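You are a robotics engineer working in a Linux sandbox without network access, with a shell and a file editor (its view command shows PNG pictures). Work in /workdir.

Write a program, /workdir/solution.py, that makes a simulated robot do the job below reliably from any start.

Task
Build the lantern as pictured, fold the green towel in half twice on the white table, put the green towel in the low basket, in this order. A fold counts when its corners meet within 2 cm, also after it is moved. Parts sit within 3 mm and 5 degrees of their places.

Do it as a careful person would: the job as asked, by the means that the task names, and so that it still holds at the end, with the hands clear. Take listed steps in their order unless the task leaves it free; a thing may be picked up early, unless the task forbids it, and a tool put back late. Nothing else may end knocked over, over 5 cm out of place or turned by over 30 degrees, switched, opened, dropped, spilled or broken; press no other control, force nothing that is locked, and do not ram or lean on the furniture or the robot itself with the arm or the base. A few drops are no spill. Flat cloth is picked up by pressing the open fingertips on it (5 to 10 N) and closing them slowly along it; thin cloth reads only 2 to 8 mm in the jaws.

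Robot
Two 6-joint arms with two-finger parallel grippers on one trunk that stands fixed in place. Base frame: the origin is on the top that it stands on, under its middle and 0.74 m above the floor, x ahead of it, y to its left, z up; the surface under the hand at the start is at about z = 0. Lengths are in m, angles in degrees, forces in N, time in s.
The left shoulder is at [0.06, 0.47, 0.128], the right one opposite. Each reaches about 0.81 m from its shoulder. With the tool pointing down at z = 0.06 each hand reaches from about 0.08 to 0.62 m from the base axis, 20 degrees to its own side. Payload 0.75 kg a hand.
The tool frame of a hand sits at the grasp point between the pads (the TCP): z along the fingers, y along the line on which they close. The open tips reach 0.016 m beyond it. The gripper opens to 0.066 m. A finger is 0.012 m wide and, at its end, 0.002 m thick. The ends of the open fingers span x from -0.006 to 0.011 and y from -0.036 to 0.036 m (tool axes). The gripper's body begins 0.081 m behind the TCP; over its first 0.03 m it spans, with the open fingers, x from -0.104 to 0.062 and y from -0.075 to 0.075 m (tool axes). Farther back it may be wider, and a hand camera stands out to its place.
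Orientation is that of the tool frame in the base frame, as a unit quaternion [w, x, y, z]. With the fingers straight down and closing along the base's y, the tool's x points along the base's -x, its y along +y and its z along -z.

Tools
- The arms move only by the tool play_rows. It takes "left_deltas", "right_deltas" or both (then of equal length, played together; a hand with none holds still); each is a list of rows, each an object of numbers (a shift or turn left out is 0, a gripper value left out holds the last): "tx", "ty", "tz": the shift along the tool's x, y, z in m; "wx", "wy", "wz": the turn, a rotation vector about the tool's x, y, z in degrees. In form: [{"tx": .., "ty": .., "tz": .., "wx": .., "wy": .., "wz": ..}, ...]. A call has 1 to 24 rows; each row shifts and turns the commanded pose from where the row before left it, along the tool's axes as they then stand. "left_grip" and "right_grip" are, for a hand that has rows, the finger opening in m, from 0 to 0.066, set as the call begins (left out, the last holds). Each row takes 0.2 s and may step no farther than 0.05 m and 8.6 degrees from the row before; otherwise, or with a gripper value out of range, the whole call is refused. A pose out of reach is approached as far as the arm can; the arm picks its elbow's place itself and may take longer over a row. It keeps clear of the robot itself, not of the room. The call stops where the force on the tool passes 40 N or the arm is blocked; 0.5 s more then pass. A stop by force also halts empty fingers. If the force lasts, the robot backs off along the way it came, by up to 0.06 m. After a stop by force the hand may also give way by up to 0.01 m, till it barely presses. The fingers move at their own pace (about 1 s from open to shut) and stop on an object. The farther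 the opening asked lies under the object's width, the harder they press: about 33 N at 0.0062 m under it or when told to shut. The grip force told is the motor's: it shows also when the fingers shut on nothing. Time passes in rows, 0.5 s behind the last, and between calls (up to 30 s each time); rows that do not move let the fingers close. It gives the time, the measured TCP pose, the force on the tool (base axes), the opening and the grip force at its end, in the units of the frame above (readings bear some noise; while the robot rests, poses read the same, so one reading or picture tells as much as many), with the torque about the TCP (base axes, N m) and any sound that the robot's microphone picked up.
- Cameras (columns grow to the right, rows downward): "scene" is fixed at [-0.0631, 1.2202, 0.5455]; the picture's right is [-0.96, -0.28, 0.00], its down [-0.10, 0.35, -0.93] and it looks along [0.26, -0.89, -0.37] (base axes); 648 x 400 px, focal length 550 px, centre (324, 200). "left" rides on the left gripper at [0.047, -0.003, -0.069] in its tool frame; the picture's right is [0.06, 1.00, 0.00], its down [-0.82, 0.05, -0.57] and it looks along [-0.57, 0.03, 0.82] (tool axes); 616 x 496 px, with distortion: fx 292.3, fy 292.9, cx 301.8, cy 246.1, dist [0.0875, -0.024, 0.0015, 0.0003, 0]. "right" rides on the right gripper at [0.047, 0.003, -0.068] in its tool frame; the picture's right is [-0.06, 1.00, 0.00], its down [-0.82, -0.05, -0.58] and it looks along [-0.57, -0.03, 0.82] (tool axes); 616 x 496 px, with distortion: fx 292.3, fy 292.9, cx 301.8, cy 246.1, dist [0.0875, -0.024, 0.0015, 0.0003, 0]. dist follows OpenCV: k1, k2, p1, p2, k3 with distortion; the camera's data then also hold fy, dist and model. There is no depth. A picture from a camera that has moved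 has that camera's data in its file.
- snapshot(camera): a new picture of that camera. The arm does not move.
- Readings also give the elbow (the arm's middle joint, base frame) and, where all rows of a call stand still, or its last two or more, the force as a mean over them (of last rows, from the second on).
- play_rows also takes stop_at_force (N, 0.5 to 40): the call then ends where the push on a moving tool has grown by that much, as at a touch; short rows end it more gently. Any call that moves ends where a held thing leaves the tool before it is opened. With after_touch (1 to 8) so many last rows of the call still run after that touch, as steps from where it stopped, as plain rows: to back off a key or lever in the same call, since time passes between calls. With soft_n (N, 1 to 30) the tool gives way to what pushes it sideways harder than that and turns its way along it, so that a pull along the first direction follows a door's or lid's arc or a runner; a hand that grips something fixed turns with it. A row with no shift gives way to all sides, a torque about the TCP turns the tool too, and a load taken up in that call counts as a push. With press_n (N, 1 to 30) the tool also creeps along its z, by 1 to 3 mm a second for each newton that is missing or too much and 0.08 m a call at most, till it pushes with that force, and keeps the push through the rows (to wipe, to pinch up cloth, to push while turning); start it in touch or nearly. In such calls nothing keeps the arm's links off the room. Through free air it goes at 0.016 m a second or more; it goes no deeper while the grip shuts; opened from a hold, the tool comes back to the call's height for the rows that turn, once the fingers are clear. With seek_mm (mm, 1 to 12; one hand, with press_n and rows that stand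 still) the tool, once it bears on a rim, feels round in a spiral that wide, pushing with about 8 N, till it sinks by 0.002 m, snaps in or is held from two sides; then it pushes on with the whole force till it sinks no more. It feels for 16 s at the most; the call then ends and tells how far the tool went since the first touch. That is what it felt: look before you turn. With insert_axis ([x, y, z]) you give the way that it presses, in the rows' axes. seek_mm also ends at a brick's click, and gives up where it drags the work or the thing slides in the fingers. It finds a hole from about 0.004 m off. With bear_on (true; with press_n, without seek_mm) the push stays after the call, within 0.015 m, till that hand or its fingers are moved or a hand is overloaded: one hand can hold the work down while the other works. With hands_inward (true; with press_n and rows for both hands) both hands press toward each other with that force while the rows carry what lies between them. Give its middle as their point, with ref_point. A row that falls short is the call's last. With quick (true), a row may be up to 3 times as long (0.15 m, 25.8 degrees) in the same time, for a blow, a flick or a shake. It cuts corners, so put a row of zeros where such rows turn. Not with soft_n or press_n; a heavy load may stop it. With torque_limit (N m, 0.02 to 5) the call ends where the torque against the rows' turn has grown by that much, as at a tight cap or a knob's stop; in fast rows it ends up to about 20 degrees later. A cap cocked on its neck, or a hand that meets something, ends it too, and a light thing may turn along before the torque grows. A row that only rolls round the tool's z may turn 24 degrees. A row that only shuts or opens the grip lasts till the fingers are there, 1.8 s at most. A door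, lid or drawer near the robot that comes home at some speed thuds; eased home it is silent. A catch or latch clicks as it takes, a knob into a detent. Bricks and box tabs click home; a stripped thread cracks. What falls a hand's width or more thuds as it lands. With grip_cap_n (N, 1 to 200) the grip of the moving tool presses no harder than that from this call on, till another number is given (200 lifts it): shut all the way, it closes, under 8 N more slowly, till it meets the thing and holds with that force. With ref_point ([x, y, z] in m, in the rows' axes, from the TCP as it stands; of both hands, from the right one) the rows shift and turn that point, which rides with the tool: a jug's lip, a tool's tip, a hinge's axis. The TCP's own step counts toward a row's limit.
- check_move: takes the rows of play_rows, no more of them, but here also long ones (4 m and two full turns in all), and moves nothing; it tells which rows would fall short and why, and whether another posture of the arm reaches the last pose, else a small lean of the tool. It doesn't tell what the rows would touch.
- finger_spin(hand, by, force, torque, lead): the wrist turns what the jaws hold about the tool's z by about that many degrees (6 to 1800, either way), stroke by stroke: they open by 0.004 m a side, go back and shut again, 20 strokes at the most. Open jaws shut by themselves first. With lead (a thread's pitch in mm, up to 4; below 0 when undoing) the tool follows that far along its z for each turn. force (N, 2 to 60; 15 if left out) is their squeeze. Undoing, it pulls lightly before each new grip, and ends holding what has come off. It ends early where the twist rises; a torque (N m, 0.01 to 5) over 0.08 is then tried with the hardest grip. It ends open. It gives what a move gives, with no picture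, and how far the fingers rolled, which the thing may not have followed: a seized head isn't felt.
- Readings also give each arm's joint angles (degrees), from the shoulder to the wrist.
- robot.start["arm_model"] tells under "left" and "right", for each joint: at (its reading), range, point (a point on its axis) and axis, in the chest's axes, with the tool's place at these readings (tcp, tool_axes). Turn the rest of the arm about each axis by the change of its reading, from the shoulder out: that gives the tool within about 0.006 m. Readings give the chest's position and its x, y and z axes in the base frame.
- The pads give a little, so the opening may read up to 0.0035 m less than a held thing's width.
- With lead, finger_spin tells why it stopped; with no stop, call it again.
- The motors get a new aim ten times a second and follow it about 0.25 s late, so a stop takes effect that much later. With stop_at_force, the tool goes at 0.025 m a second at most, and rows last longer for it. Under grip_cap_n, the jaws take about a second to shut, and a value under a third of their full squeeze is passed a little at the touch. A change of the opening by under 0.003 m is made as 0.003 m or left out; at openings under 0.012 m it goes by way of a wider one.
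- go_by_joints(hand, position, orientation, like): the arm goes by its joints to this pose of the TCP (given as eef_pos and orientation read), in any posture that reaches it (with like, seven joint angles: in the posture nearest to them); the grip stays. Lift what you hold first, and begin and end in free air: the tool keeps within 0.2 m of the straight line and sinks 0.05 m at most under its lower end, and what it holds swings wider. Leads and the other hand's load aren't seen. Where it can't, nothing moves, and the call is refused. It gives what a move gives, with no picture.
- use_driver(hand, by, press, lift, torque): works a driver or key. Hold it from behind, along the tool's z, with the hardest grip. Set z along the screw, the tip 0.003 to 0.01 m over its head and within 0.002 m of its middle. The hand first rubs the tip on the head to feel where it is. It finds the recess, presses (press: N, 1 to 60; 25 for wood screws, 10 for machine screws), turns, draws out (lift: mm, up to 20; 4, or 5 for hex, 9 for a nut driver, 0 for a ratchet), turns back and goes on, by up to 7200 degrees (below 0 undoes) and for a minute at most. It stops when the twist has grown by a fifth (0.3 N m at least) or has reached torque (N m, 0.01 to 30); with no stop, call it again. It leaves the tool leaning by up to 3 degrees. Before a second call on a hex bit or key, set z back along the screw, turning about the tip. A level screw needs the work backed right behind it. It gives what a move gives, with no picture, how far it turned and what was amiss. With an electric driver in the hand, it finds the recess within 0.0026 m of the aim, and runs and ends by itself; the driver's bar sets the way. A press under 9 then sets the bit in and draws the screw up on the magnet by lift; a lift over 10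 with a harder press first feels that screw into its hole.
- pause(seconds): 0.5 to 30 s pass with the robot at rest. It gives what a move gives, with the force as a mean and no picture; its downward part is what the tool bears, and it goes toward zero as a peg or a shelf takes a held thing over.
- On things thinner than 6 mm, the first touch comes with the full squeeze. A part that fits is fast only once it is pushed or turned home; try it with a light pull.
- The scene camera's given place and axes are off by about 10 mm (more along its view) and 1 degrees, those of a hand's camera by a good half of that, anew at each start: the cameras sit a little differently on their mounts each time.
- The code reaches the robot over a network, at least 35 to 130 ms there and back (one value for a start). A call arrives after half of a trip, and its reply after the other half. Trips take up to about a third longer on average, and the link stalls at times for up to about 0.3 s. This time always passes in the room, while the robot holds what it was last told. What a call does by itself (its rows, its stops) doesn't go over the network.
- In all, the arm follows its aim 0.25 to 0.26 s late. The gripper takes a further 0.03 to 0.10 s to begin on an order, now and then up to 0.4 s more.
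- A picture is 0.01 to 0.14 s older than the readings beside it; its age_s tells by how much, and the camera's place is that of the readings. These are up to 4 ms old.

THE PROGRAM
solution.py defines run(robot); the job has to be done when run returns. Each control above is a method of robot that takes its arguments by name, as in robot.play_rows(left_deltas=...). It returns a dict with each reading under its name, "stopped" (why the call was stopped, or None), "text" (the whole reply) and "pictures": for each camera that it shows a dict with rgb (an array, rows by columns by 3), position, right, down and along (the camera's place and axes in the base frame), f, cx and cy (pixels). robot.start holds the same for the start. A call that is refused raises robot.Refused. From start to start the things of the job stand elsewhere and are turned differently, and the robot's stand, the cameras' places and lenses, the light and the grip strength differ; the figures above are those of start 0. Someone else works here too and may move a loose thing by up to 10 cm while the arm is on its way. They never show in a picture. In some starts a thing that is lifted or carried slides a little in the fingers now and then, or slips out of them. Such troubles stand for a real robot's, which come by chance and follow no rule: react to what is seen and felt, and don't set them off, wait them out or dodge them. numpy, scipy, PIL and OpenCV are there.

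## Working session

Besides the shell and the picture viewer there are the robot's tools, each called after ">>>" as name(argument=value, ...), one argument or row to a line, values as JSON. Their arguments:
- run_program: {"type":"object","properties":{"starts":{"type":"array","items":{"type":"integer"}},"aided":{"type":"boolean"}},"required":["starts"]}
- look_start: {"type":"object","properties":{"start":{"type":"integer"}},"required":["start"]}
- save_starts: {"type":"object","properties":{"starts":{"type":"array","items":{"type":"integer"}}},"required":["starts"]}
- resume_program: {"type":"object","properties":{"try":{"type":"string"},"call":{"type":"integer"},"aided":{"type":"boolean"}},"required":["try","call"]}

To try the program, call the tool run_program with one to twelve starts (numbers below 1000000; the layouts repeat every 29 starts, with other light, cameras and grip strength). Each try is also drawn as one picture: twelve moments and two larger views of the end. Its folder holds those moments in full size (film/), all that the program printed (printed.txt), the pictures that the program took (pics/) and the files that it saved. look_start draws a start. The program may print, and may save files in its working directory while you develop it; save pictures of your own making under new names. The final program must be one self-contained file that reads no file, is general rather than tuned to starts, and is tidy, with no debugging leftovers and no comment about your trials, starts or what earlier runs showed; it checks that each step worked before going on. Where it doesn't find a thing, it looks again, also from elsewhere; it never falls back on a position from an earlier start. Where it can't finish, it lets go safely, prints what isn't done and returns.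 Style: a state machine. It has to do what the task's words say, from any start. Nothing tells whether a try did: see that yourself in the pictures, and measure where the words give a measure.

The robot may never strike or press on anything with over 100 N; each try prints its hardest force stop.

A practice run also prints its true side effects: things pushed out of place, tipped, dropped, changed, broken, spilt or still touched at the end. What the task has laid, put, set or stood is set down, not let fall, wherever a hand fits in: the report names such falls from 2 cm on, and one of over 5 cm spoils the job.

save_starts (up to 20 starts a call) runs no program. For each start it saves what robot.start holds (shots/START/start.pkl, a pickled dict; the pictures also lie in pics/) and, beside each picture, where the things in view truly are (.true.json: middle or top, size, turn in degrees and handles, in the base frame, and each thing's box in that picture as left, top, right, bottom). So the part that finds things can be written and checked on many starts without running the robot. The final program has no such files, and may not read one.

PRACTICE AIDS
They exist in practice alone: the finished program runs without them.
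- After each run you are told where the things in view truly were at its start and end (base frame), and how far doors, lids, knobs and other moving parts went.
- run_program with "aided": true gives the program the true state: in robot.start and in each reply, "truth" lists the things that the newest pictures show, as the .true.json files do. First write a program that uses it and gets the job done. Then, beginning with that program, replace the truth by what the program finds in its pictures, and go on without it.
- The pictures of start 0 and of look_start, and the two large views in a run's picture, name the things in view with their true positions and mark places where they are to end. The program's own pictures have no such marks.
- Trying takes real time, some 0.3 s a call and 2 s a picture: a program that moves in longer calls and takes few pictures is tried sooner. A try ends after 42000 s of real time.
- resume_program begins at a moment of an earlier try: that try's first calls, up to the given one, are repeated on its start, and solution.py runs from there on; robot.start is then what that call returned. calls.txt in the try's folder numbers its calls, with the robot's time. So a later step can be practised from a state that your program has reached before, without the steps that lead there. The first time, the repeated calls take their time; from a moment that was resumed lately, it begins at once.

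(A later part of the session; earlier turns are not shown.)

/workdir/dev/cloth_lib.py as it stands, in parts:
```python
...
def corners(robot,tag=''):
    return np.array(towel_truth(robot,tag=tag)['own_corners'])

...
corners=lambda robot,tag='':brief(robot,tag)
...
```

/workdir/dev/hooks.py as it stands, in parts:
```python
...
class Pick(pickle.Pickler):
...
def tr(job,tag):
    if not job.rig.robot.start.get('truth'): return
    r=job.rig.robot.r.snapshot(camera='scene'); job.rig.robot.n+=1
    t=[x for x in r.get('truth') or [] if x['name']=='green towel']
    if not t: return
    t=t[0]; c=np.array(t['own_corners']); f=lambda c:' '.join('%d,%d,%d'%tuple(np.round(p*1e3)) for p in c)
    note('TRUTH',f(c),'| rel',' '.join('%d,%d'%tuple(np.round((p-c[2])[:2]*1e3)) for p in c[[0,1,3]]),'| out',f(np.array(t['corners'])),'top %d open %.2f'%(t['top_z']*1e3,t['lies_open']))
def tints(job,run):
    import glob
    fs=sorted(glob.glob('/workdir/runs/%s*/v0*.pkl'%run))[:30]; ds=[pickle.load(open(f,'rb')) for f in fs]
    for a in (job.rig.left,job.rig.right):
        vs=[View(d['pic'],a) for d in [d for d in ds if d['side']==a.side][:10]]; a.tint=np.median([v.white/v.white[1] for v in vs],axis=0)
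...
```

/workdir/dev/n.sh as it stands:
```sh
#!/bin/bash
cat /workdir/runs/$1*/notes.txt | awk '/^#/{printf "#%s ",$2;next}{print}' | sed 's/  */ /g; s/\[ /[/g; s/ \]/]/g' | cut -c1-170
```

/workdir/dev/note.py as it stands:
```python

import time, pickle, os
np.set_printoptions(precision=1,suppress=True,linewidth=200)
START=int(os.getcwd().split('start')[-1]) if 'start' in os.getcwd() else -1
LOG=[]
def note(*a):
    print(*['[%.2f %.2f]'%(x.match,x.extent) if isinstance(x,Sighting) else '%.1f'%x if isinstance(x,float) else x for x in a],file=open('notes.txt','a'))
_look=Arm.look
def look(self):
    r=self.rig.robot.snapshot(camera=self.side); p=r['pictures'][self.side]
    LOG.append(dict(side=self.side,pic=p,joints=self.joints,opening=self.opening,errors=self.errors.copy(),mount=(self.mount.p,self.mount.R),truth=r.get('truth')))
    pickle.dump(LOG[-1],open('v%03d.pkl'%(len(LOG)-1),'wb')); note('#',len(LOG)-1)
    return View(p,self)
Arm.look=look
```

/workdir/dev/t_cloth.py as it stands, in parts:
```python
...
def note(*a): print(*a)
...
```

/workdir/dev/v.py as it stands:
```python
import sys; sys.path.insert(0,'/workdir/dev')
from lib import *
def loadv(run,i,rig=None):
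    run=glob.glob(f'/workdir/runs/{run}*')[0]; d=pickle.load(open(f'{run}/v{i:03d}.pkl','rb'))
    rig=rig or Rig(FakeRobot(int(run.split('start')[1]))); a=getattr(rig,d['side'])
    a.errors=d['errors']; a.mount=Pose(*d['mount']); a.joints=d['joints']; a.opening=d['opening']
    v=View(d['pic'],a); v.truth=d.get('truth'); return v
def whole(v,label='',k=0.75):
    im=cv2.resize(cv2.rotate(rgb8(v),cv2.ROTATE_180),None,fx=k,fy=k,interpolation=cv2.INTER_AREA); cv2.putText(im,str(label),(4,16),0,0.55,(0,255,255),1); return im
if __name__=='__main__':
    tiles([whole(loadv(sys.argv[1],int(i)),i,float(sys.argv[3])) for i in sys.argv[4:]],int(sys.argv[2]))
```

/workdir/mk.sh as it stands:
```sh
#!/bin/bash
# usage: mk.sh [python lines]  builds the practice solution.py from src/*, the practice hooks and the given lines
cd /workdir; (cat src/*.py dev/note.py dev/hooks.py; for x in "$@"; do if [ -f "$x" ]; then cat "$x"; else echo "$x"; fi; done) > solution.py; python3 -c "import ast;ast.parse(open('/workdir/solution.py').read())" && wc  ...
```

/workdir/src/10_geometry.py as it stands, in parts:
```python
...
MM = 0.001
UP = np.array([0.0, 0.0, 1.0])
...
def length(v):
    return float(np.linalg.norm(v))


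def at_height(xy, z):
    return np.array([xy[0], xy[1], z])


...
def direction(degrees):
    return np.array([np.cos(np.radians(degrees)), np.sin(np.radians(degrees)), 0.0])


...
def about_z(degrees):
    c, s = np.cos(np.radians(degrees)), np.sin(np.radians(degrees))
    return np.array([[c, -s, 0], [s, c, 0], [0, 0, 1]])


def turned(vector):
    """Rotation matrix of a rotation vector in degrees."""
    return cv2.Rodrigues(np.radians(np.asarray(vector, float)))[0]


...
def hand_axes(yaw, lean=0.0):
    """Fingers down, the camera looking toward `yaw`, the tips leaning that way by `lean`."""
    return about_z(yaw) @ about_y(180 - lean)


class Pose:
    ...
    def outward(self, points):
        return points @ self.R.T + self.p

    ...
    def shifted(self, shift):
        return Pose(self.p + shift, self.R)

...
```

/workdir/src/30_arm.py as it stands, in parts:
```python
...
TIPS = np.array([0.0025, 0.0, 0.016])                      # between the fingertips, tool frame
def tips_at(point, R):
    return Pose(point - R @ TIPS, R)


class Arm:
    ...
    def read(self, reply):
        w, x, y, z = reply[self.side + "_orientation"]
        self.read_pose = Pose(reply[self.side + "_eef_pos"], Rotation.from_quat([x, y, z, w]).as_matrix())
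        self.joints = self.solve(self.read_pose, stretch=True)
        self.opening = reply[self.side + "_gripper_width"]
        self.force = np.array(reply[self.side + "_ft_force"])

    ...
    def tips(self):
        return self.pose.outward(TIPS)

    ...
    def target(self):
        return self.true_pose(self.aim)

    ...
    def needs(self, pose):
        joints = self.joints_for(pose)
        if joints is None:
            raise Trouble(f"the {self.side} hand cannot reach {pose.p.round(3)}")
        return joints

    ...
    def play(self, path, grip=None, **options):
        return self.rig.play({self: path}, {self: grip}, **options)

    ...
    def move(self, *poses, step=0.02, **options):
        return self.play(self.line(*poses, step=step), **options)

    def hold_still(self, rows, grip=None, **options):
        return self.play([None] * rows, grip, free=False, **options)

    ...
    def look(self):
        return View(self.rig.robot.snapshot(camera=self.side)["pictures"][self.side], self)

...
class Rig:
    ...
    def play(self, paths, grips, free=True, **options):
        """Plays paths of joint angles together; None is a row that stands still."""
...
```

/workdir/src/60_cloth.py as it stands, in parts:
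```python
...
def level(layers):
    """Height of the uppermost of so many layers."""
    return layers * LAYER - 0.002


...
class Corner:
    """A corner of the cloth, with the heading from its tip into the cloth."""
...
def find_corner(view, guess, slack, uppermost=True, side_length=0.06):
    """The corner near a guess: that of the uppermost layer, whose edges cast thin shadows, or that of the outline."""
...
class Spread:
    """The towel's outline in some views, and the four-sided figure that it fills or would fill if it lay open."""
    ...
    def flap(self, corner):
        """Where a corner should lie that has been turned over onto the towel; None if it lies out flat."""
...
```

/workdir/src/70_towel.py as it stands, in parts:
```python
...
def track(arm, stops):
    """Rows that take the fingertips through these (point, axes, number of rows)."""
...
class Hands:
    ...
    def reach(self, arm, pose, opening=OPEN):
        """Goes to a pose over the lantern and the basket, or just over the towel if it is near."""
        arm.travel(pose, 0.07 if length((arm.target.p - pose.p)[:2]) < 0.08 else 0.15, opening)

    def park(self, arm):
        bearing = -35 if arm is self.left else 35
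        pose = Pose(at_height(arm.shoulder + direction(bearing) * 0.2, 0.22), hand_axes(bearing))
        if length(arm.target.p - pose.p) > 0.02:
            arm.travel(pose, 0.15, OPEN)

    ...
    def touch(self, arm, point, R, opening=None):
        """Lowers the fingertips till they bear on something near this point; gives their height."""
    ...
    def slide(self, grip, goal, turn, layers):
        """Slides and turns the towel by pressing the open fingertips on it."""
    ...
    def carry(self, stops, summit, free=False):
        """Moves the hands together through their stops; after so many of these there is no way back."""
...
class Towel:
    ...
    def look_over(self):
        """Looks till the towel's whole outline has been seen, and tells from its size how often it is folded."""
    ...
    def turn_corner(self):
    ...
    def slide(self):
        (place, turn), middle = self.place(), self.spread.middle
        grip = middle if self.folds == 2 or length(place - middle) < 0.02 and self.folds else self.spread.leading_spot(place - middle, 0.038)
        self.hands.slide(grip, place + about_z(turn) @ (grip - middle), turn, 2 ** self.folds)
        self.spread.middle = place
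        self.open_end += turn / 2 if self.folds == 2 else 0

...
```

```bash
cd /workdir; for s in 114 116 117 118 119 120 121; do echo $s $(grep -E "^== (find_basket|look_at_towel|turn_corner|slide_towel|fold_once)" runs/068_start$s/notes.txt | head -7 | awk '{printf "%s@%s ",$2,$4}'); done
cat > dev/xb.py <<'E'
def mark(job,tag):
    n=job.rig.robot.n; Pick(open('ck%03d.pkl'%n,'wb')).dump(job); note('== mark',tag,n)
def unfold(job,i):
    T=job.towel; c=T.spread.corners[i]; T.wrong_corner=lambda:(T.right if i<2 else T.left,T.spread.flap(c),c.tip)
    T.turn_corner(); del T.wrong_corner; tr(job,''); T.look_over()
def slide_to(job,x,y,tol=0.012):
    T=job.towel
    for k in range(3):
        S=T.spread; place=np.array([x,y,0])
        if length(place-S.middle)<tol and abs(S.turn)<8: break
        T.place=lambda:(place,0.0 if T.folds==0 else -S.turn); T.slide(); del T.place; T.look_over()
    tr(job,'')
def leaned(inward,lean,yaw): return turned(direction(inward-90)*lean)@hand_axes(yaw)
def pinch(job,jobs,layers,opening,margin=0.005,press=0.003,lean=None):
    """jobs: arm -> (corner, inward, side offset along the edge, yaw); gives arm -> (edge point, a)"""
    H=job.towel.hands; got={}
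    lean=np.degrees(np.arctan2(layers*0.0035,opening)) if lean is None else lean
    for arm,(corner,inward,aside,yaw) in jobs.items():
        R=leaned(inward,lean,yaw); u=direction(inward); v=direction(inward+90)
        H.reach(arm,tips_at(at_height(corner.tip,0.07)+v*aside+u*0.01,R))
        view=arm.look(); corner=find_corner(view,Corner(at_height(corner.tip,level(1)),corner.inward),0.035,False)
        edge=at_height(corner.tip,0)+v*aside
        rim=Pose(edge,about_z(inward)).inward(np.pad(Spread([view],level(1)).rim,((0,0),(0,1))))
        near=rim[(np.abs(rim[:,1])<0.008)&(np.abs(rim[:,0])<0.02),0]; off=near.mean()-0.001 if len(near) else 0.0
        edge=edge+u*off; grip=edge+u*(opening/2-margin)
        h=H.touch(arm,grip+UP*layers*0.002,R,opening)
        arm.move(tips_at(at_height(grip,h-press),R),step=0.002,free=False)
        a=(arm.tips-edge)@u+opening/2; got[arm]=(corner,a,(arm.tips-corner.tip)@v)
        note('pinch',arm.side,'off',off/MM,'touch',h/MM,'a',a/MM,'side',got[arm][2]/MM,arm.force)
    job.rig.play({arm:[None]*5 for arm in jobs},{arm:0 for arm in jobs},free=False)
    note('shut',*[arm.opening/MM for arm in jobs]); tr(job,'')
    return got
def lay(job,got,goals,inward,yaws,W,under,bias=0.0,lean=35,low=0.02,wide=0.0,look=True):
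    H=job.towel.hands; u=direction(inward); v=direction(inward+90); arms=list(got)
    def at(arm,z,l): return (at_height(goals[arm].tip,0)+v*(got[arm][2]-np.sign(got[arm][2])*wide)-u*(got[arm][1]+z+bias)+UP*(z+under),leaned(inward,-l,yaws[arm]))
    top={a:W/2-got[a][1] for a in arms}
    H.carry({a:[(at_height(a.tips,0.025)+u*0.015,a.target.R,3),(at(a,top[a],0)[0]-u*0.01,leaned(inward,0,yaws[a]),8)] for a in arms},1,free=True); tr(job,'')
    for a in arms if look else []:
        g=find_corner(a.look(),goals[a],0.04,False); note('goal',a.side,g and (g.tip-goals[a].tip)[:2]/MM); goals[a]=g or goals[a]
    H.carry({a:[(*at(a,top[a],0),2),(*at(a,0.05,lean*0.6),8),(*at(a,low,lean),5)] for a in arms},0); tr(job,'')
    for a in arms: a.look()
    job.rig.play({a:[None]*3 for a in arms},{a:0.03 for a in arms},free=False)
    job.rig.play({a:track(a,[(a.target.outward(TIPS)+u*0.04+UP*0.035,a.target.R,5)]) for a in arms},{}); tr(job,'')
    for a in arms: a.look()
def fold1(job,opening=0.045,**k):
    T=job.towel; L,R=T.left,T.right; S=T.spread; c=S.corners; inward=S.turn+180; yaws={L:S.turn-90,R:S.turn+90}
    got=pinch(job,{R:(c[1],inward,-0.018,yaws[R]),L:(c[2],inward,0.018,yaws[L])},1,opening)
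    goals={R:c[0],L:c[3]}
    for a in goals: goals[a].tip=goals[a].tip-direction(inward)*opening/2
    lay(job,got,goals,inward,yaws,S.depth,0.008,**k)
def prepare(job,x=0.325,y=0.06):
    T=job.towel; job.state=None
    for i in (3,1):
        if T.spread.flap(T.spread.corners[i]): unfold(job,i)
    slide_to(job,x,y); mark(job,'open')
E
cat > dev/x.py <<'E'
def PATCH(job):
    prepare(job); fold1(job); mark(job,'half'); job.towel.look_over()
E
sed -i 's/^for a in (job.rig.left/&/' dev/hooks.py; ./mk.sh "RESUME=('068_start120',193)" dev/xb.py dev/x.py
```

```text
114 find_basket@177 look_at_towel@184 turn_corner@196 look_at_towel@217 slide_towel@227 look_at_towel@240 fold_once@249
116 find_basket@184 look_at_towel@191 turn_corner@201 look_at_towel@220 slide_towel@231 look_at_towel@242 slide_towel@248
117 find_basket@180 look_at_towel@187 turn_corner@197 look_at_towel@220 slide_towel@231 look_at_towel@244 fold_once@255
118 find_basket@189 look_at_towel@196 turn_corner@206 look_at_towel@232 turn_corner@246 look_at_towel@269 turn_corner@283
119 find_basket@174 look_at_towel@181 turn_corner@193 look_at_towel@214 slide_towel@225 look_at_towel@238 fold_once@249
120 find_basket@176 look_at_towel@183 turn_corner@193 look_at_towel@214 slide_towel@227 look_at_towel@242 fold_once@253
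121 find_basket@190 look_at_towel@197 turn_corner@207 look_at_towel@233 slide_towel@247 look_at_towel@263 fold_once@276
2080 solution.py
```

>>> resume_program(
  try="068_start120",
  call=193,
  aided=true,
)

```text
start 120: the program ran to its end; ended at 506 s after 122 calls; force stops 0; side effects: none; picture: runs/069_start120/film.png
truly, at the start (base frame, m): lantern foot middle [0.289, 0.175, 0.015], turned -179.0 degrees; lantern cup middle [0.455, 0.324, 0.007], turned 58.0 degrees; lantern tealight middle [0.44, 0.204, 0.009], turned 66.0 degrees; lantern glass middle [0.55, 0.311, 0.035], turned 105.0 degrees; lantern band middle [0.069, 0.245, 0.008], turned 104.0 degrees; lantern crown middle [0.239, 0.35, 0.013], turned -5.0 degrees; green towel middle [0.405, -0.105, 0.004], its own corners [[0.269, -0.337, 0.003], [0.411, -0.214, 0.008], [0.526, 0.136, 0.003], [0.437, -0.046, 0.008]], 81% lying open; white table top [0.35, -0.1, 0.0], turned -90.0 degrees; laundry powder box middle [0.7, 0.25, 0.118], turned -90.0 degrees; leaflet middle [0.66, -0.116, 0.133], turned -89.0 degrees; parts bin middle [0.65, 0.46, 0.063], turned -90.0 degrees
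truly, at the end (base frame, m): lantern foot middle [0.33, 0.428, 0.015], turned -132.0 degrees; lantern glass middle [0.331, 0.428, 0.059], turned 73.0 degrees; lantern band middle [0.332, 0.428, 0.032], turned -178.0 degrees; lantern crown middle [0.331, 0.429, 0.1], turned -11.0 degrees; green towel middle [0.27, 0.055, 0.006], its own corners [[0.213, -0.185, 0.003], [0.249, -0.179, 0.009], [0.187, 0.269, 0.012], [0.163, 0.271, 0.006]], 57% lying open; white table top [0.35, -0.1, 0.0], turned -90.0 degrees; low basket top [0.455, -0.468, 0.004], turned -91.0 degrees; low basket middle [0.455, -0.468, 0.034], turned -91.0 degrees; parts bin middle [0.395, -0.66, 0.063], turned -90.0 degrees
truly, parts that move: washing machine start button slides from 0 (shut) to 2 (open) mm: -0 at the start, -0 to -0 on the way, -0 at the end
```

```bash
cd /workdir; cat > dev/m.sh <<'E'
#!/bin/bash
/workdir/dev/n.sh $1 | grep -vE "^(#[0-9]* )*(way|room|corner|spread)" | sed 's/| out.* top/top/' | cut -c1-150 | tail -${2:-40}
E
chmod +x dev/m.sh; dev/m.sh 069; ls runs/069*/v0*.pkl | wc -l
```

```text
take left touch 4.4 shut [0.2 -0.1 4.6] lean 15.0 w 3.9
carried [-1. 0.7 -1.5] 3.8
TRUTH 272,-336,3 410,-205,8 517,144,3 225,116,9 | rel -245,-480 -107,-349 -292,-28 top 18 open 0.94
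take right touch 6.1 shut [0.4 0.8 4.6] lean 0.0 w 4.0
carried [-0.1 0.5 0.5] 4.0
TRUTH 294,-346,3 582,-312,13 523,131,4 229,106,9 | rel -229,-477 59,-443 -294,-25 top 13 open 0.99
slid left 0 [314.9 80.2 0.] [-84.1 167.5 0.] 0.0 [3.6 -5.9 2.8] [3.4 -6.2 6.4]
TRUTH 201,-183,3 490,-160,12 442,292,4 148,271,9 | rel -241,-475 48,-452 -294,-21 top 12 open 1.00
== mark open 273
pinch right off -0.4 touch 4.7 a 39.8 side -18.6 [-0.1 -0.6 6.8]
pinch left off 0.3 touch 1.1 a 39.2 side 19.1 [0. 0. 15.3]
shut 7.2 4.0
TRUTH 213,-185,3 474,-152,32 429,285,5 169,273,9 | rel -216,-470 45,-437 -260,-12 top 32 open 0.96
carried [-1.3 0.2 -1.3] [-0.8 -0.6 -1.9] 3.2 3.9
TRUTH 214,-185,3 377,-160,140 330,287,118 164,271,9 | rel -116,-472 47,-447 -166,-16 top 140 open 0.64
goal right None
goal left [-10. -5.]
carried [1.9 -0.7 0.7] [1.8 1.3 0.4] 3.2 3.8
TRUTH 214,-185,3 268,-174,48 223,274,33 164,271,9 | rel -9,-459 45,-448 -59,-3 top 49 open 0.57
#18 #19 TRUTH 213,-185,3 249,-179,9 187,269,12 163,271,6 | rel 26,-454 62,-448 -24,2 top 21 open 0.57
#20 #21 == mark half 306
== end None call 315 real 0
25
```

```bash
cd /workdir; python3 dev/v.py 069 4 0.55 15 16 17 18 19 20 21 23
```

```text
(no output)
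```

View /workdir/out/m.png

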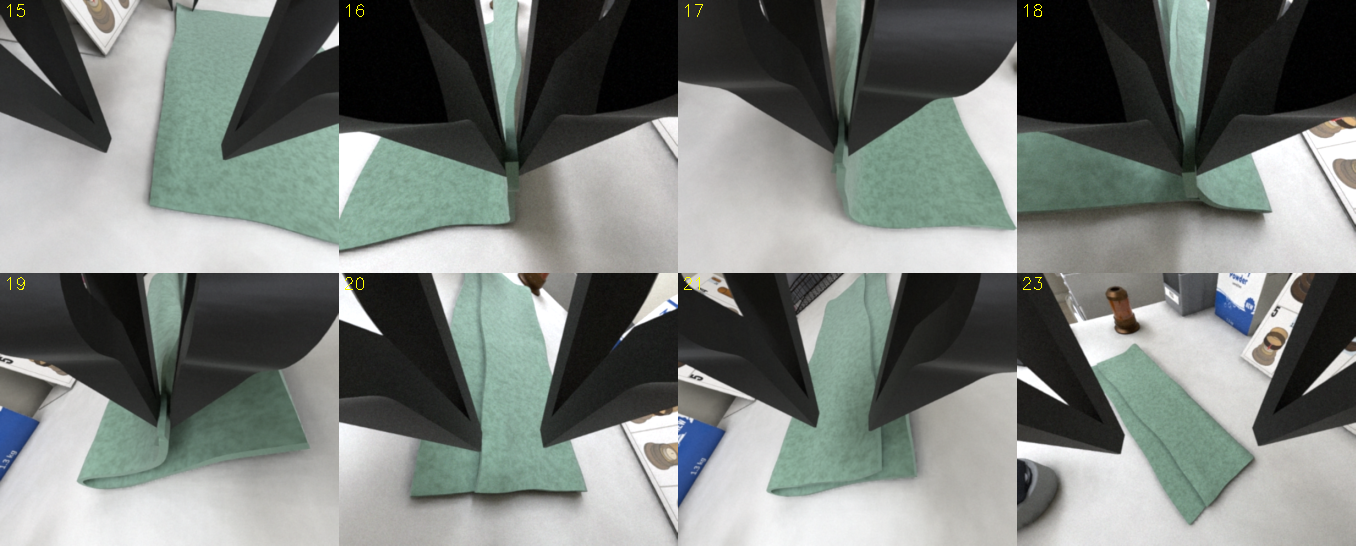

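```bash
cd /workdir; python3 - <<'E'
s=open('dev/xb.py').read()
s=s.replace("leaned(inward,0,yaws[a]),8)] for a in arms}","leaned(inward,12,yaws[a]),int(W/0.035))] for a in arms}")
s=s.replace("(*at(a,top[a],0),2),(*at(a,0.05,lean*0.6),8)","(*at(a,top[a],-10),2),(*at(a,0.05,lean*0.6),int(W/0.035))")
s=s.replace("for a in goals: goals[a].tip=goals[a].tip-direction(inward)*opening/2","for a in goals: goals[a].tip=goals[a].tip-direction(inward)*opening/3")
s+='''
def fold2(job,opening=0.055,aside=0.06,**k):
    T=job.towel; L,R=T.left,T.right; S=T.spread; c=S.corners; inward=S.turn-90; yaws={L:S.turn}
    T.hands.park(R)
    got=pinch(job,{L:(c[3],inward,aside,yaws[L])},2,opening)
    goals={L:Corner(c[0].tip-direction(inward)*opening/3,c[0].inward)}
    lay(job,got,goals,inward,yaws,S.width,0.014,**k)
'''
open('dev/xb.py','w').write(s)
E
cat > dev/x.py <<'E'
def PATCH(job):
    job.state=None; T=job.towel; fold1(job,bias=-0.025); T.look_over(); mark(job,'half'); fold2(job,bias=-0.025,lean=10,low=0.025); T.look_over(); mark(job,'quarter')
E
./mk.sh "RESUME=('069_start120',273)" dev/xb.py dev/x.py
```

```text
2087 solution.py
```

>>> resume_program(
  try="069_start120",
  call=273,
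  aided=true,
)

```text
start 120: the program crashed; ended at 511 s after 45 calls; force stops 0; side effects: none; picture: runs/070_start120/film.png
truly, at the start (base frame, m): lantern foot middle [0.289, 0.175, 0.015], turned -179.0 degrees; lantern cup middle [0.455, 0.324, 0.007], turned 58.0 degrees; lantern tealight middle [0.44, 0.204, 0.009], turned 66.0 degrees; lantern glass middle [0.55, 0.311, 0.035], turned 105.0 degrees; lantern band middle [0.069, 0.245, 0.008], turned 104.0 degrees; lantern crown middle [0.239, 0.35, 0.013], turned -5.0 degrees; green towel middle [0.405, -0.105, 0.004], its own corners [[0.269, -0.337, 0.003], [0.411, -0.214, 0.008], [0.526, 0.136, 0.003], [0.437, -0.046, 0.008]], 81% lying open; white table top [0.35, -0.1, 0.0], turned -90.0 degrees; laundry powder box middle [0.7, 0.25, 0.118], turned -90.0 degrees; leaflet middle [0.66, -0.116, 0.133], turned -89.0 degrees; parts bin middle [0.65, 0.46, 0.063], turned -90.0 degrees
truly, at the end (base frame, m): lantern foot middle [0.33, 0.428, 0.015], turned -132.0 degrees; lantern glass middle [0.331, 0.428, 0.059], turned 73.0 degrees; lantern band middle [0.332, 0.428, 0.032], turned -178.0 degrees; lantern crown middle [0.331, 0.429, 0.1], turned -11.0 degrees; green towel middle [0.255, 0.054, 0.006], its own corners [[0.212, -0.185, 0.003], [0.216, -0.182, 0.009], [0.161, 0.268, 0.012], [0.162, 0.272, 0.003]], 52% lying open; white table top [0.35, -0.1, 0.0], turned -90.0 degrees; low basket middle [0.455, -0.468, 0.034], turned -91.0 degrees; parts bin middle [0.395, -0.66, 0.063], turned -90.0 degrees
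truly, parts that move: washing machine start button slides from 0 (shut) to 2 (open) mm: -0 at the start, -0 to -0 on the way, -0 at the end
Traceback (most recent call last):
  File "solution.py", line 2016, in run
    job.attempts=getattr(job,'attempts',0); PATCH(job); t0=time.time()
                                            ~~~~~^^^^^
  File "solution.py", line 2087, in PATCH
    job.state=None; T=job.towel; fold1(job,bias=-0.025); T.look_over(); mark(job,'half'); fold2(job,bias=-0.025,lean=10,low=0.025); T.look_over(); mark(job,'quarter')
                                                                                          ~~~~~^^^^^^^^^^^^^^^^^^^^^^^^^^^^^^^^^^^
  File "solution.py", line 2083, in fold2
    got=pinch(job,{L:(c[3],inward,aside,yaws[L])},2,opening)
  File "solution.py", line 2045, in pinch
    edge=at_height(corner.tip,0)+v*aside
                   ^^^^^^^^^^
AttributeError: 'NoneType' object has no attribute 'tip'
```

```bash
cd /workdir; dev/m.sh 070; n=$(ls runs/070*/v0*.pkl | wc -l); python3 dev/v.py 070 4 0.55 $(seq $((n-8)) $((n-1)))
```

```text
pinch right off 1.2 touch 4.9 a 39.9 side -19.2 [0.5 0.6 5.1]
pinch left off -0.4 touch 1.1 a 38.8 side 18.3 [-1.1 0.5 11.9]
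shut 7.7 4.0
TRUTH 213,-186,3 477,-155,24 428,284,4 168,272,9 | rel -215,-470 49,-439 -260,-12 top 24 open 0.96
carried [-0.4 1.6 -1.5] [-0.2 -1.2 -2.2] 3.4 3.9
TRUTH 212,-186,3 351,-163,138 298,283,117 163,271,9 | rel -86,-469 53,-446 -135,-12 top 138 open 0.57
goal right [-6. -2.]
goal left [-5. -4.]
carried [1.6 -0.4 0.4] [3. 1. 0.8] 3.4 3.8
TRUTH 212,-185,3 231,-180,46 196,272,32 162,271,9 | rel 16,-457 35,-452 -34,-1 top 48 open 0.52
#4 #5 TRUTH 212,-185,3 216,-182,9 161,268,12 162,272,3 | rel 51,-453 55,-450 1,4 top 19 open 0.52
== mark half 316
```

View /workdir/out/m.png

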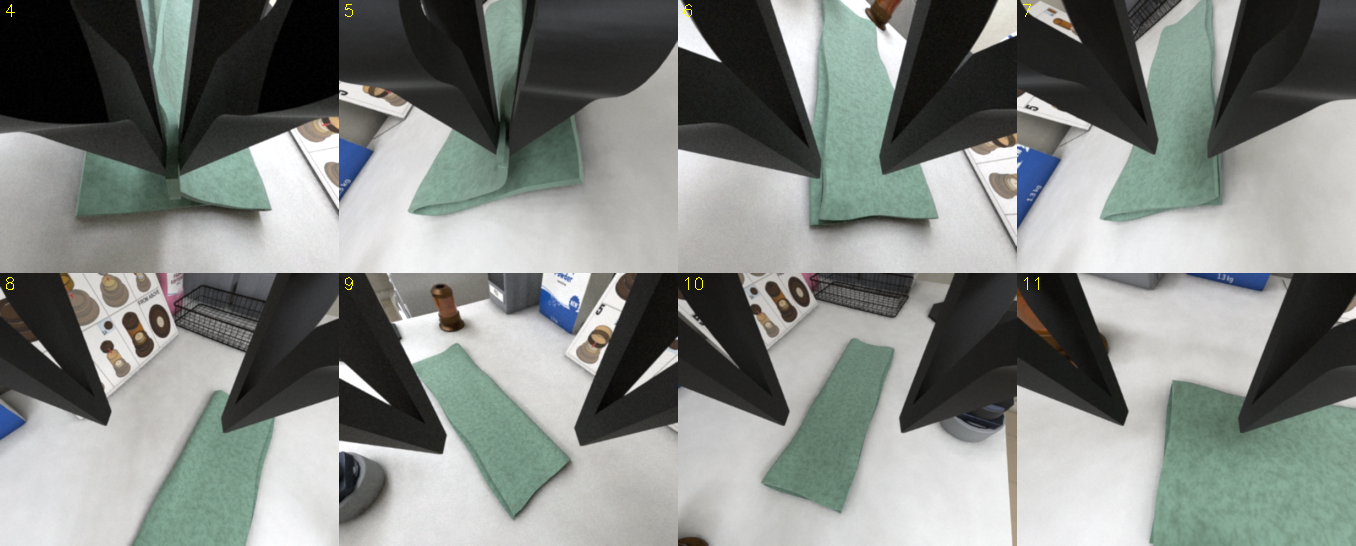

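```bash
cd /workdir; sed -i 's/H.reach(arm,tips_at(at_height(corner.tip,0.07)+v\*aside+u\*0.01,R))/H.reach(arm,tips_at(at_height(corner.tip,0.08)+v*np.clip(aside,-0.025,0.025)+u*0.01,R))/' dev/xb.py
cat > dev/x.py <<'E'
def PATCH(job):
    job.state=None; T=job.towel; fold2(job,bias=-0.025,lean=10,low=0.025); T.look_over(); mark(job,'quarter')
E
./mk.sh "RESUME=('070_start120',316)" dev/xb.py dev/x.py
```

```text
2087 solution.py
```

>>> resume_program(
  try="070_start120",
  call=316,
  aided=true,
)

```text
start 120: the program ran to its end; ended at 547 s after 27 calls; force stops 0; side effects: none; picture: runs/071_start120/film.png
truly, at the start (base frame, m): lantern foot middle [0.289, 0.175, 0.015], turned -179.0 degrees; lantern cup middle [0.455, 0.324, 0.007], turned 58.0 degrees; lantern tealight middle [0.44, 0.204, 0.009], turned 66.0 degrees; lantern glass middle [0.55, 0.311, 0.035], turned 105.0 degrees; lantern band middle [0.069, 0.245, 0.008], turned 104.0 degrees; lantern crown middle [0.239, 0.35, 0.013], turned -5.0 degrees; green towel middle [0.405, -0.105, 0.004], its own corners [[0.269, -0.337, 0.003], [0.411, -0.214, 0.008], [0.526, 0.136, 0.003], [0.437, -0.046, 0.008]], 81% lying open; white table top [0.35, -0.1, 0.0], turned -90.0 degrees; laundry powder box middle [0.7, 0.25, 0.118], turned -90.0 degrees; leaflet middle [0.66, -0.116, 0.133], turned -89.0 degrees; parts bin middle [0.65, 0.46, 0.063], turned -90.0 degrees
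truly, at the end (base frame, m): lantern foot middle [0.33, 0.428, 0.015], turned -132.0 degrees; lantern glass middle [0.331, 0.428, 0.059], turned 73.0 degrees; lantern band middle [0.332, 0.428, 0.032], turned -178.0 degrees; lantern crown middle [0.331, 0.429, 0.1], turned -11.0 degrees; green towel middle [0.266, -0.054, 0.012], its own corners [[0.207, -0.172, 0.003], [0.211, -0.169, 0.009], [0.214, -0.173, 0.017], [0.209, -0.158, 0.021]], 27% lying open; white table top [0.35, -0.1, 0.0], turned -90.0 degrees
```

```bash
cd /workdir; dev/m.sh 071; n=$(ls runs/071*/v0*.pkl | wc -l); python3 dev/v.py 071 3 0.6 $(seq 0 $((n-1)))
```

```text
pinch left off -1.0 touch 3.1 a 50.3 side 60.2 [-3.2 3.9 22.9]
shut 12.0
TRUTH 209,-168,3 212,-164,9 177,266,40 182,283,13 | rel 32,-434 35,-430 5,17 top 40 open 0.49
carried [0.1 1. 0.1] 9.0
TRUTH 208,-168,3 212,-164,9 187,66,219 199,87,200 | rel 21,-234 25,-230 12,21 top 219 open 0.28
goal left None
carried [1.2 -0.8 -1.1] 9.1
TRUTH 207,-172,3 211,-169,9 203,-104,60 216,-80,45 | rel 4,-68 8,-65 13,24 top 77 open 0.26
#2 TRUTH 207,-172,3 211,-169,9 214,-173,17 209,-158,21 | rel -7,1 -3,4 -5,15 top 49 open 0.27
== mark quarter 343
== end None call 343 real 0
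```

View /workdir/out/m.png

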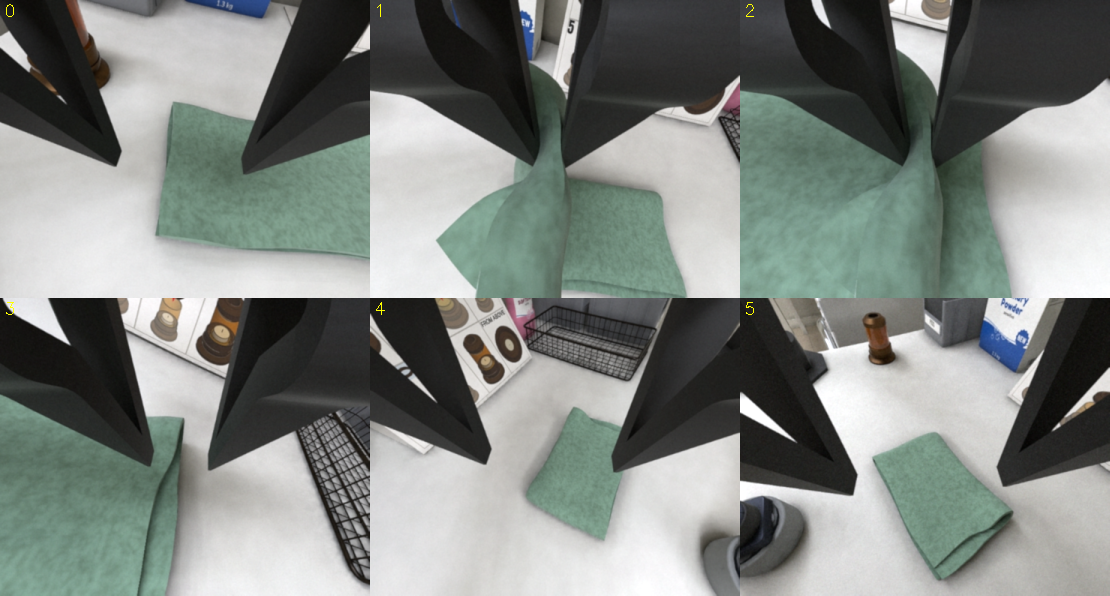

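```bash
cd /workdir; cat >> dev/xb.py <<'E'
def grab(job,lean,opening,aside,margin=0.005,press=0.003,stages=(0,),down=0.0):
    T=job.towel; H=T.hands; a=T.right; S=T.spread; inward=S.turn+90; yaw=S.turn; corner=S.corners[0]
    R=leaned(inward,lean,yaw); u=direction(inward); v=direction(yaw)
    H.park(T.left); H.reach(a,tips_at(at_height(corner.tip,0.085)+v*0.02+u*0.01,R))
    view=a.look(); corner=find_corner(view,Corner(at_height(corner.tip,level(2)),corner.inward),0.035,False)
    edge=at_height(corner.tip,0)+v*aside
    rim=Pose(edge,about_z(inward)).inward(np.pad(Spread([view],level(2)).rim,((0,0),(0,1))))
    off=rim[(np.abs(rim[:,1])<0.008)&(np.abs(rim[:,0])<0.025),0].min()
    s,c=np.sin(np.radians(lean)),np.cos(np.radians(lean))
    grip=edge+u*(off+opening/2*c-margin)+UP*opening/2*s
    h=H.touch(a,grip+UP*0.004,R,opening)
    a.move(tips_at(at_height(grip,h-press),R),step=0.002,free=False); note('grab off',off/MM,'outer z',(a.tips[2]-opening/2*s)/MM,a.force)
    last=opening
    for w in stages:
        n=max(2,int((last-w)/0.013)); p=a.target
        a.play([a.needs(p.shifted(-UP*down*(last-w)/2*s*(i+1)/n)) for i in range(n)],w,free=False); last=w
        note('w',a.opening/MM,'outer z',(a.tips[2]-a.opening/2*s)/MM,a.force); a.look()
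    tr(job,''); return grip,u,R
def updown(job,grip,u,R,z=0.03):
    T=job.towel; H=T.hands; a=T.right
    H.carry({a:[(at_height(grip,0.08)+u*0.03,R,6)]},0,free=True); a.look(); note('w',a.opening/MM); tr(job,'')
    H.carry({a:[(at_height(grip,z),R,6)]},0)
    a.hold_still(3,grip=0.05); a.move(a.target.shifted(UP*0.05-u*0.03),step=0.012); a.look(); tr(job,''); T.look_over()
E
cat > dev/x.py <<'E'
def PATCH(job):
    job.state=None; updown(job,*grab(job,12,0.066,0.03,stages=(0.045,0.028,0)))
    updown(job,*grab(job,24,0.05,0.03,stages=(0.037,0.025,0),down=1.0))
E
./mk.sh "RESUME=('071_start120',343)" dev/xb.py dev/x.py
```

```text
2111 solution.py
```

>>> resume_program(
  try="071_start120",
  call=343,
  aided=true,
)

```text
start 120: the program crashed; ended at 594 s after 44 calls; force stops 0; side effects: fresh towel is still touched; picture: runs/072_start120/film.png
truly, at the start (base frame, m): lantern foot middle [0.289, 0.175, 0.015], turned -179.0 degrees; lantern cup middle [0.455, 0.324, 0.007], turned 58.0 degrees; lantern tealight middle [0.44, 0.204, 0.009], turned 66.0 degrees; lantern glass middle [0.55, 0.311, 0.035], turned 105.0 degrees; lantern band middle [0.069, 0.245, 0.008], turned 104.0 degrees; lantern crown middle [0.239, 0.35, 0.013], turned -5.0 degrees; green towel middle [0.405, -0.105, 0.004], its own corners [[0.269, -0.337, 0.003], [0.411, -0.214, 0.008], [0.526, 0.136, 0.003], [0.437, -0.046, 0.008]], 81% lying open; white table top [0.35, -0.1, 0.0], turned -90.0 degrees; laundry powder box middle [0.7, 0.25, 0.118], turned -90.0 degrees; leaflet middle [0.66, -0.116, 0.133], turned -89.0 degrees; parts bin middle [0.65, 0.46, 0.063], turned -90.0 degrees
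truly, at the end (base frame, m): lantern foot middle [0.33, 0.428, 0.015], turned -132.0 degrees; lantern glass middle [0.331, 0.428, 0.059], turned 73.0 degrees; lantern band middle [0.332, 0.428, 0.032], turned -178.0 degrees; lantern crown middle [0.331, 0.429, 0.1], turned -11.0 degrees; green towel middle [0.26, -0.086, 0.012], its own corners [[0.228, -0.199, 0.003], [0.227, -0.199, 0.009], [0.227, -0.203, 0.014], [0.218, -0.194, 0.025]], 26% lying open; white table top [0.35, -0.1, 0.0], turned -90.0 degrees; low basket top [0.455, -0.468, 0.004], turned -91.0 degrees; low basket middle [0.455, -0.468, 0.034], turned -91.0 degrees; leaflet middle [0.669, -0.117, 0.133], turned -87.0 degrees
Traceback (most recent call last):
  File "solution.py", line 2016, in run
    job.attempts=getattr(job,'attempts',0); PATCH(job); t0=time.time()
                                            ~~~~~^^^^^
  File "solution.py", line 2111, in PATCH
    updown(job,*grab(job,24,0.05,0.03,stages=(0.037,0.025,0),down=1.0))
                ~~~~^^^^^^^^^^^^^^^^^^^^^^^^^^^^^^^^^^^^^^^^^^^^^^^^^^
  File "solution.py", line 2101, in grab
    a.play([a.needs(p.shifted(-UP*down*(last-w)/2*s*(i+1)/n)) for i in range(n)],w,free=False); last=w
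    ~~~~~~^^^^^^^^^^^^^^^^^^^^^^^^^^^^^^^^^^^^^^^^^^^^^^^^^^^^^^^^^^^^^^^^^^^^^^^^^^^^^^^^^^^^
  File "solution.py", line 415, in play
    return self.rig.play({self: path}, {self: grip}, **options)
           ~~~~~~~~~~~~~^^^^^^^^^^^^^^^^^^^^^^^^^^^^^^^^^^^^^^^
  File "solution.py", line 503, in play
    raise Trouble(reply["stopped"].split(";")[0])
<run_path>.Trouble: stopped in row 2 (right hand): the held thing left the tool
```

```bash
cd /workdir; dev/m.sh 072; n=$(ls runs/072*/v0*.pkl | wc -l); echo $n
```

```text
grab off -4.0 outer z 2.0 [-1. -2.9 16.7]
w 45.6 outer z 2.8 [1.1 0.7 8.2]
#1 w 28.2 outer z 5.7 [-0.6 -0.5 9.5]
#2 w 12.0 outer z 9.0 [0.1 2. 12.4]
#3 TRUTH 211,-150,6 215,-152,23 216,-157,26 210,-145,46 | rel -5,7 -1,5 -6,12 top 52 open 0.24
carried [-1. -1.7 -2.1] 10.7
#4 w 10.7
TRUTH 207,-128,75 212,-130,91 212,-134,95 206,-123,114 | rel -5,6 0,4 -6,11 top 114 open 0.22
carried [0.6 0.8 1.] 10.7
#5 TRUTH 223,-199,3 223,-198,9 222,-200,14 209,-185,21 | rel 1,1 1,2 -13,15 top 41 open 0.26
grab off 0.1 outer z 2.2 [-1.2 -4.5 18.1]
w 35.5 outer z 2.5 [-3.8 -8. 17.4]
#9 STOPPED 387 stopped in row 2 (right hand): the held thing left the tool; the commanded pose is now the measured one
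10
```

```bash
cd /workdir; python3 dev/v.py 072 4 0.55 0 1 2 3 4 5 8 9
```

```text
(no output)
```

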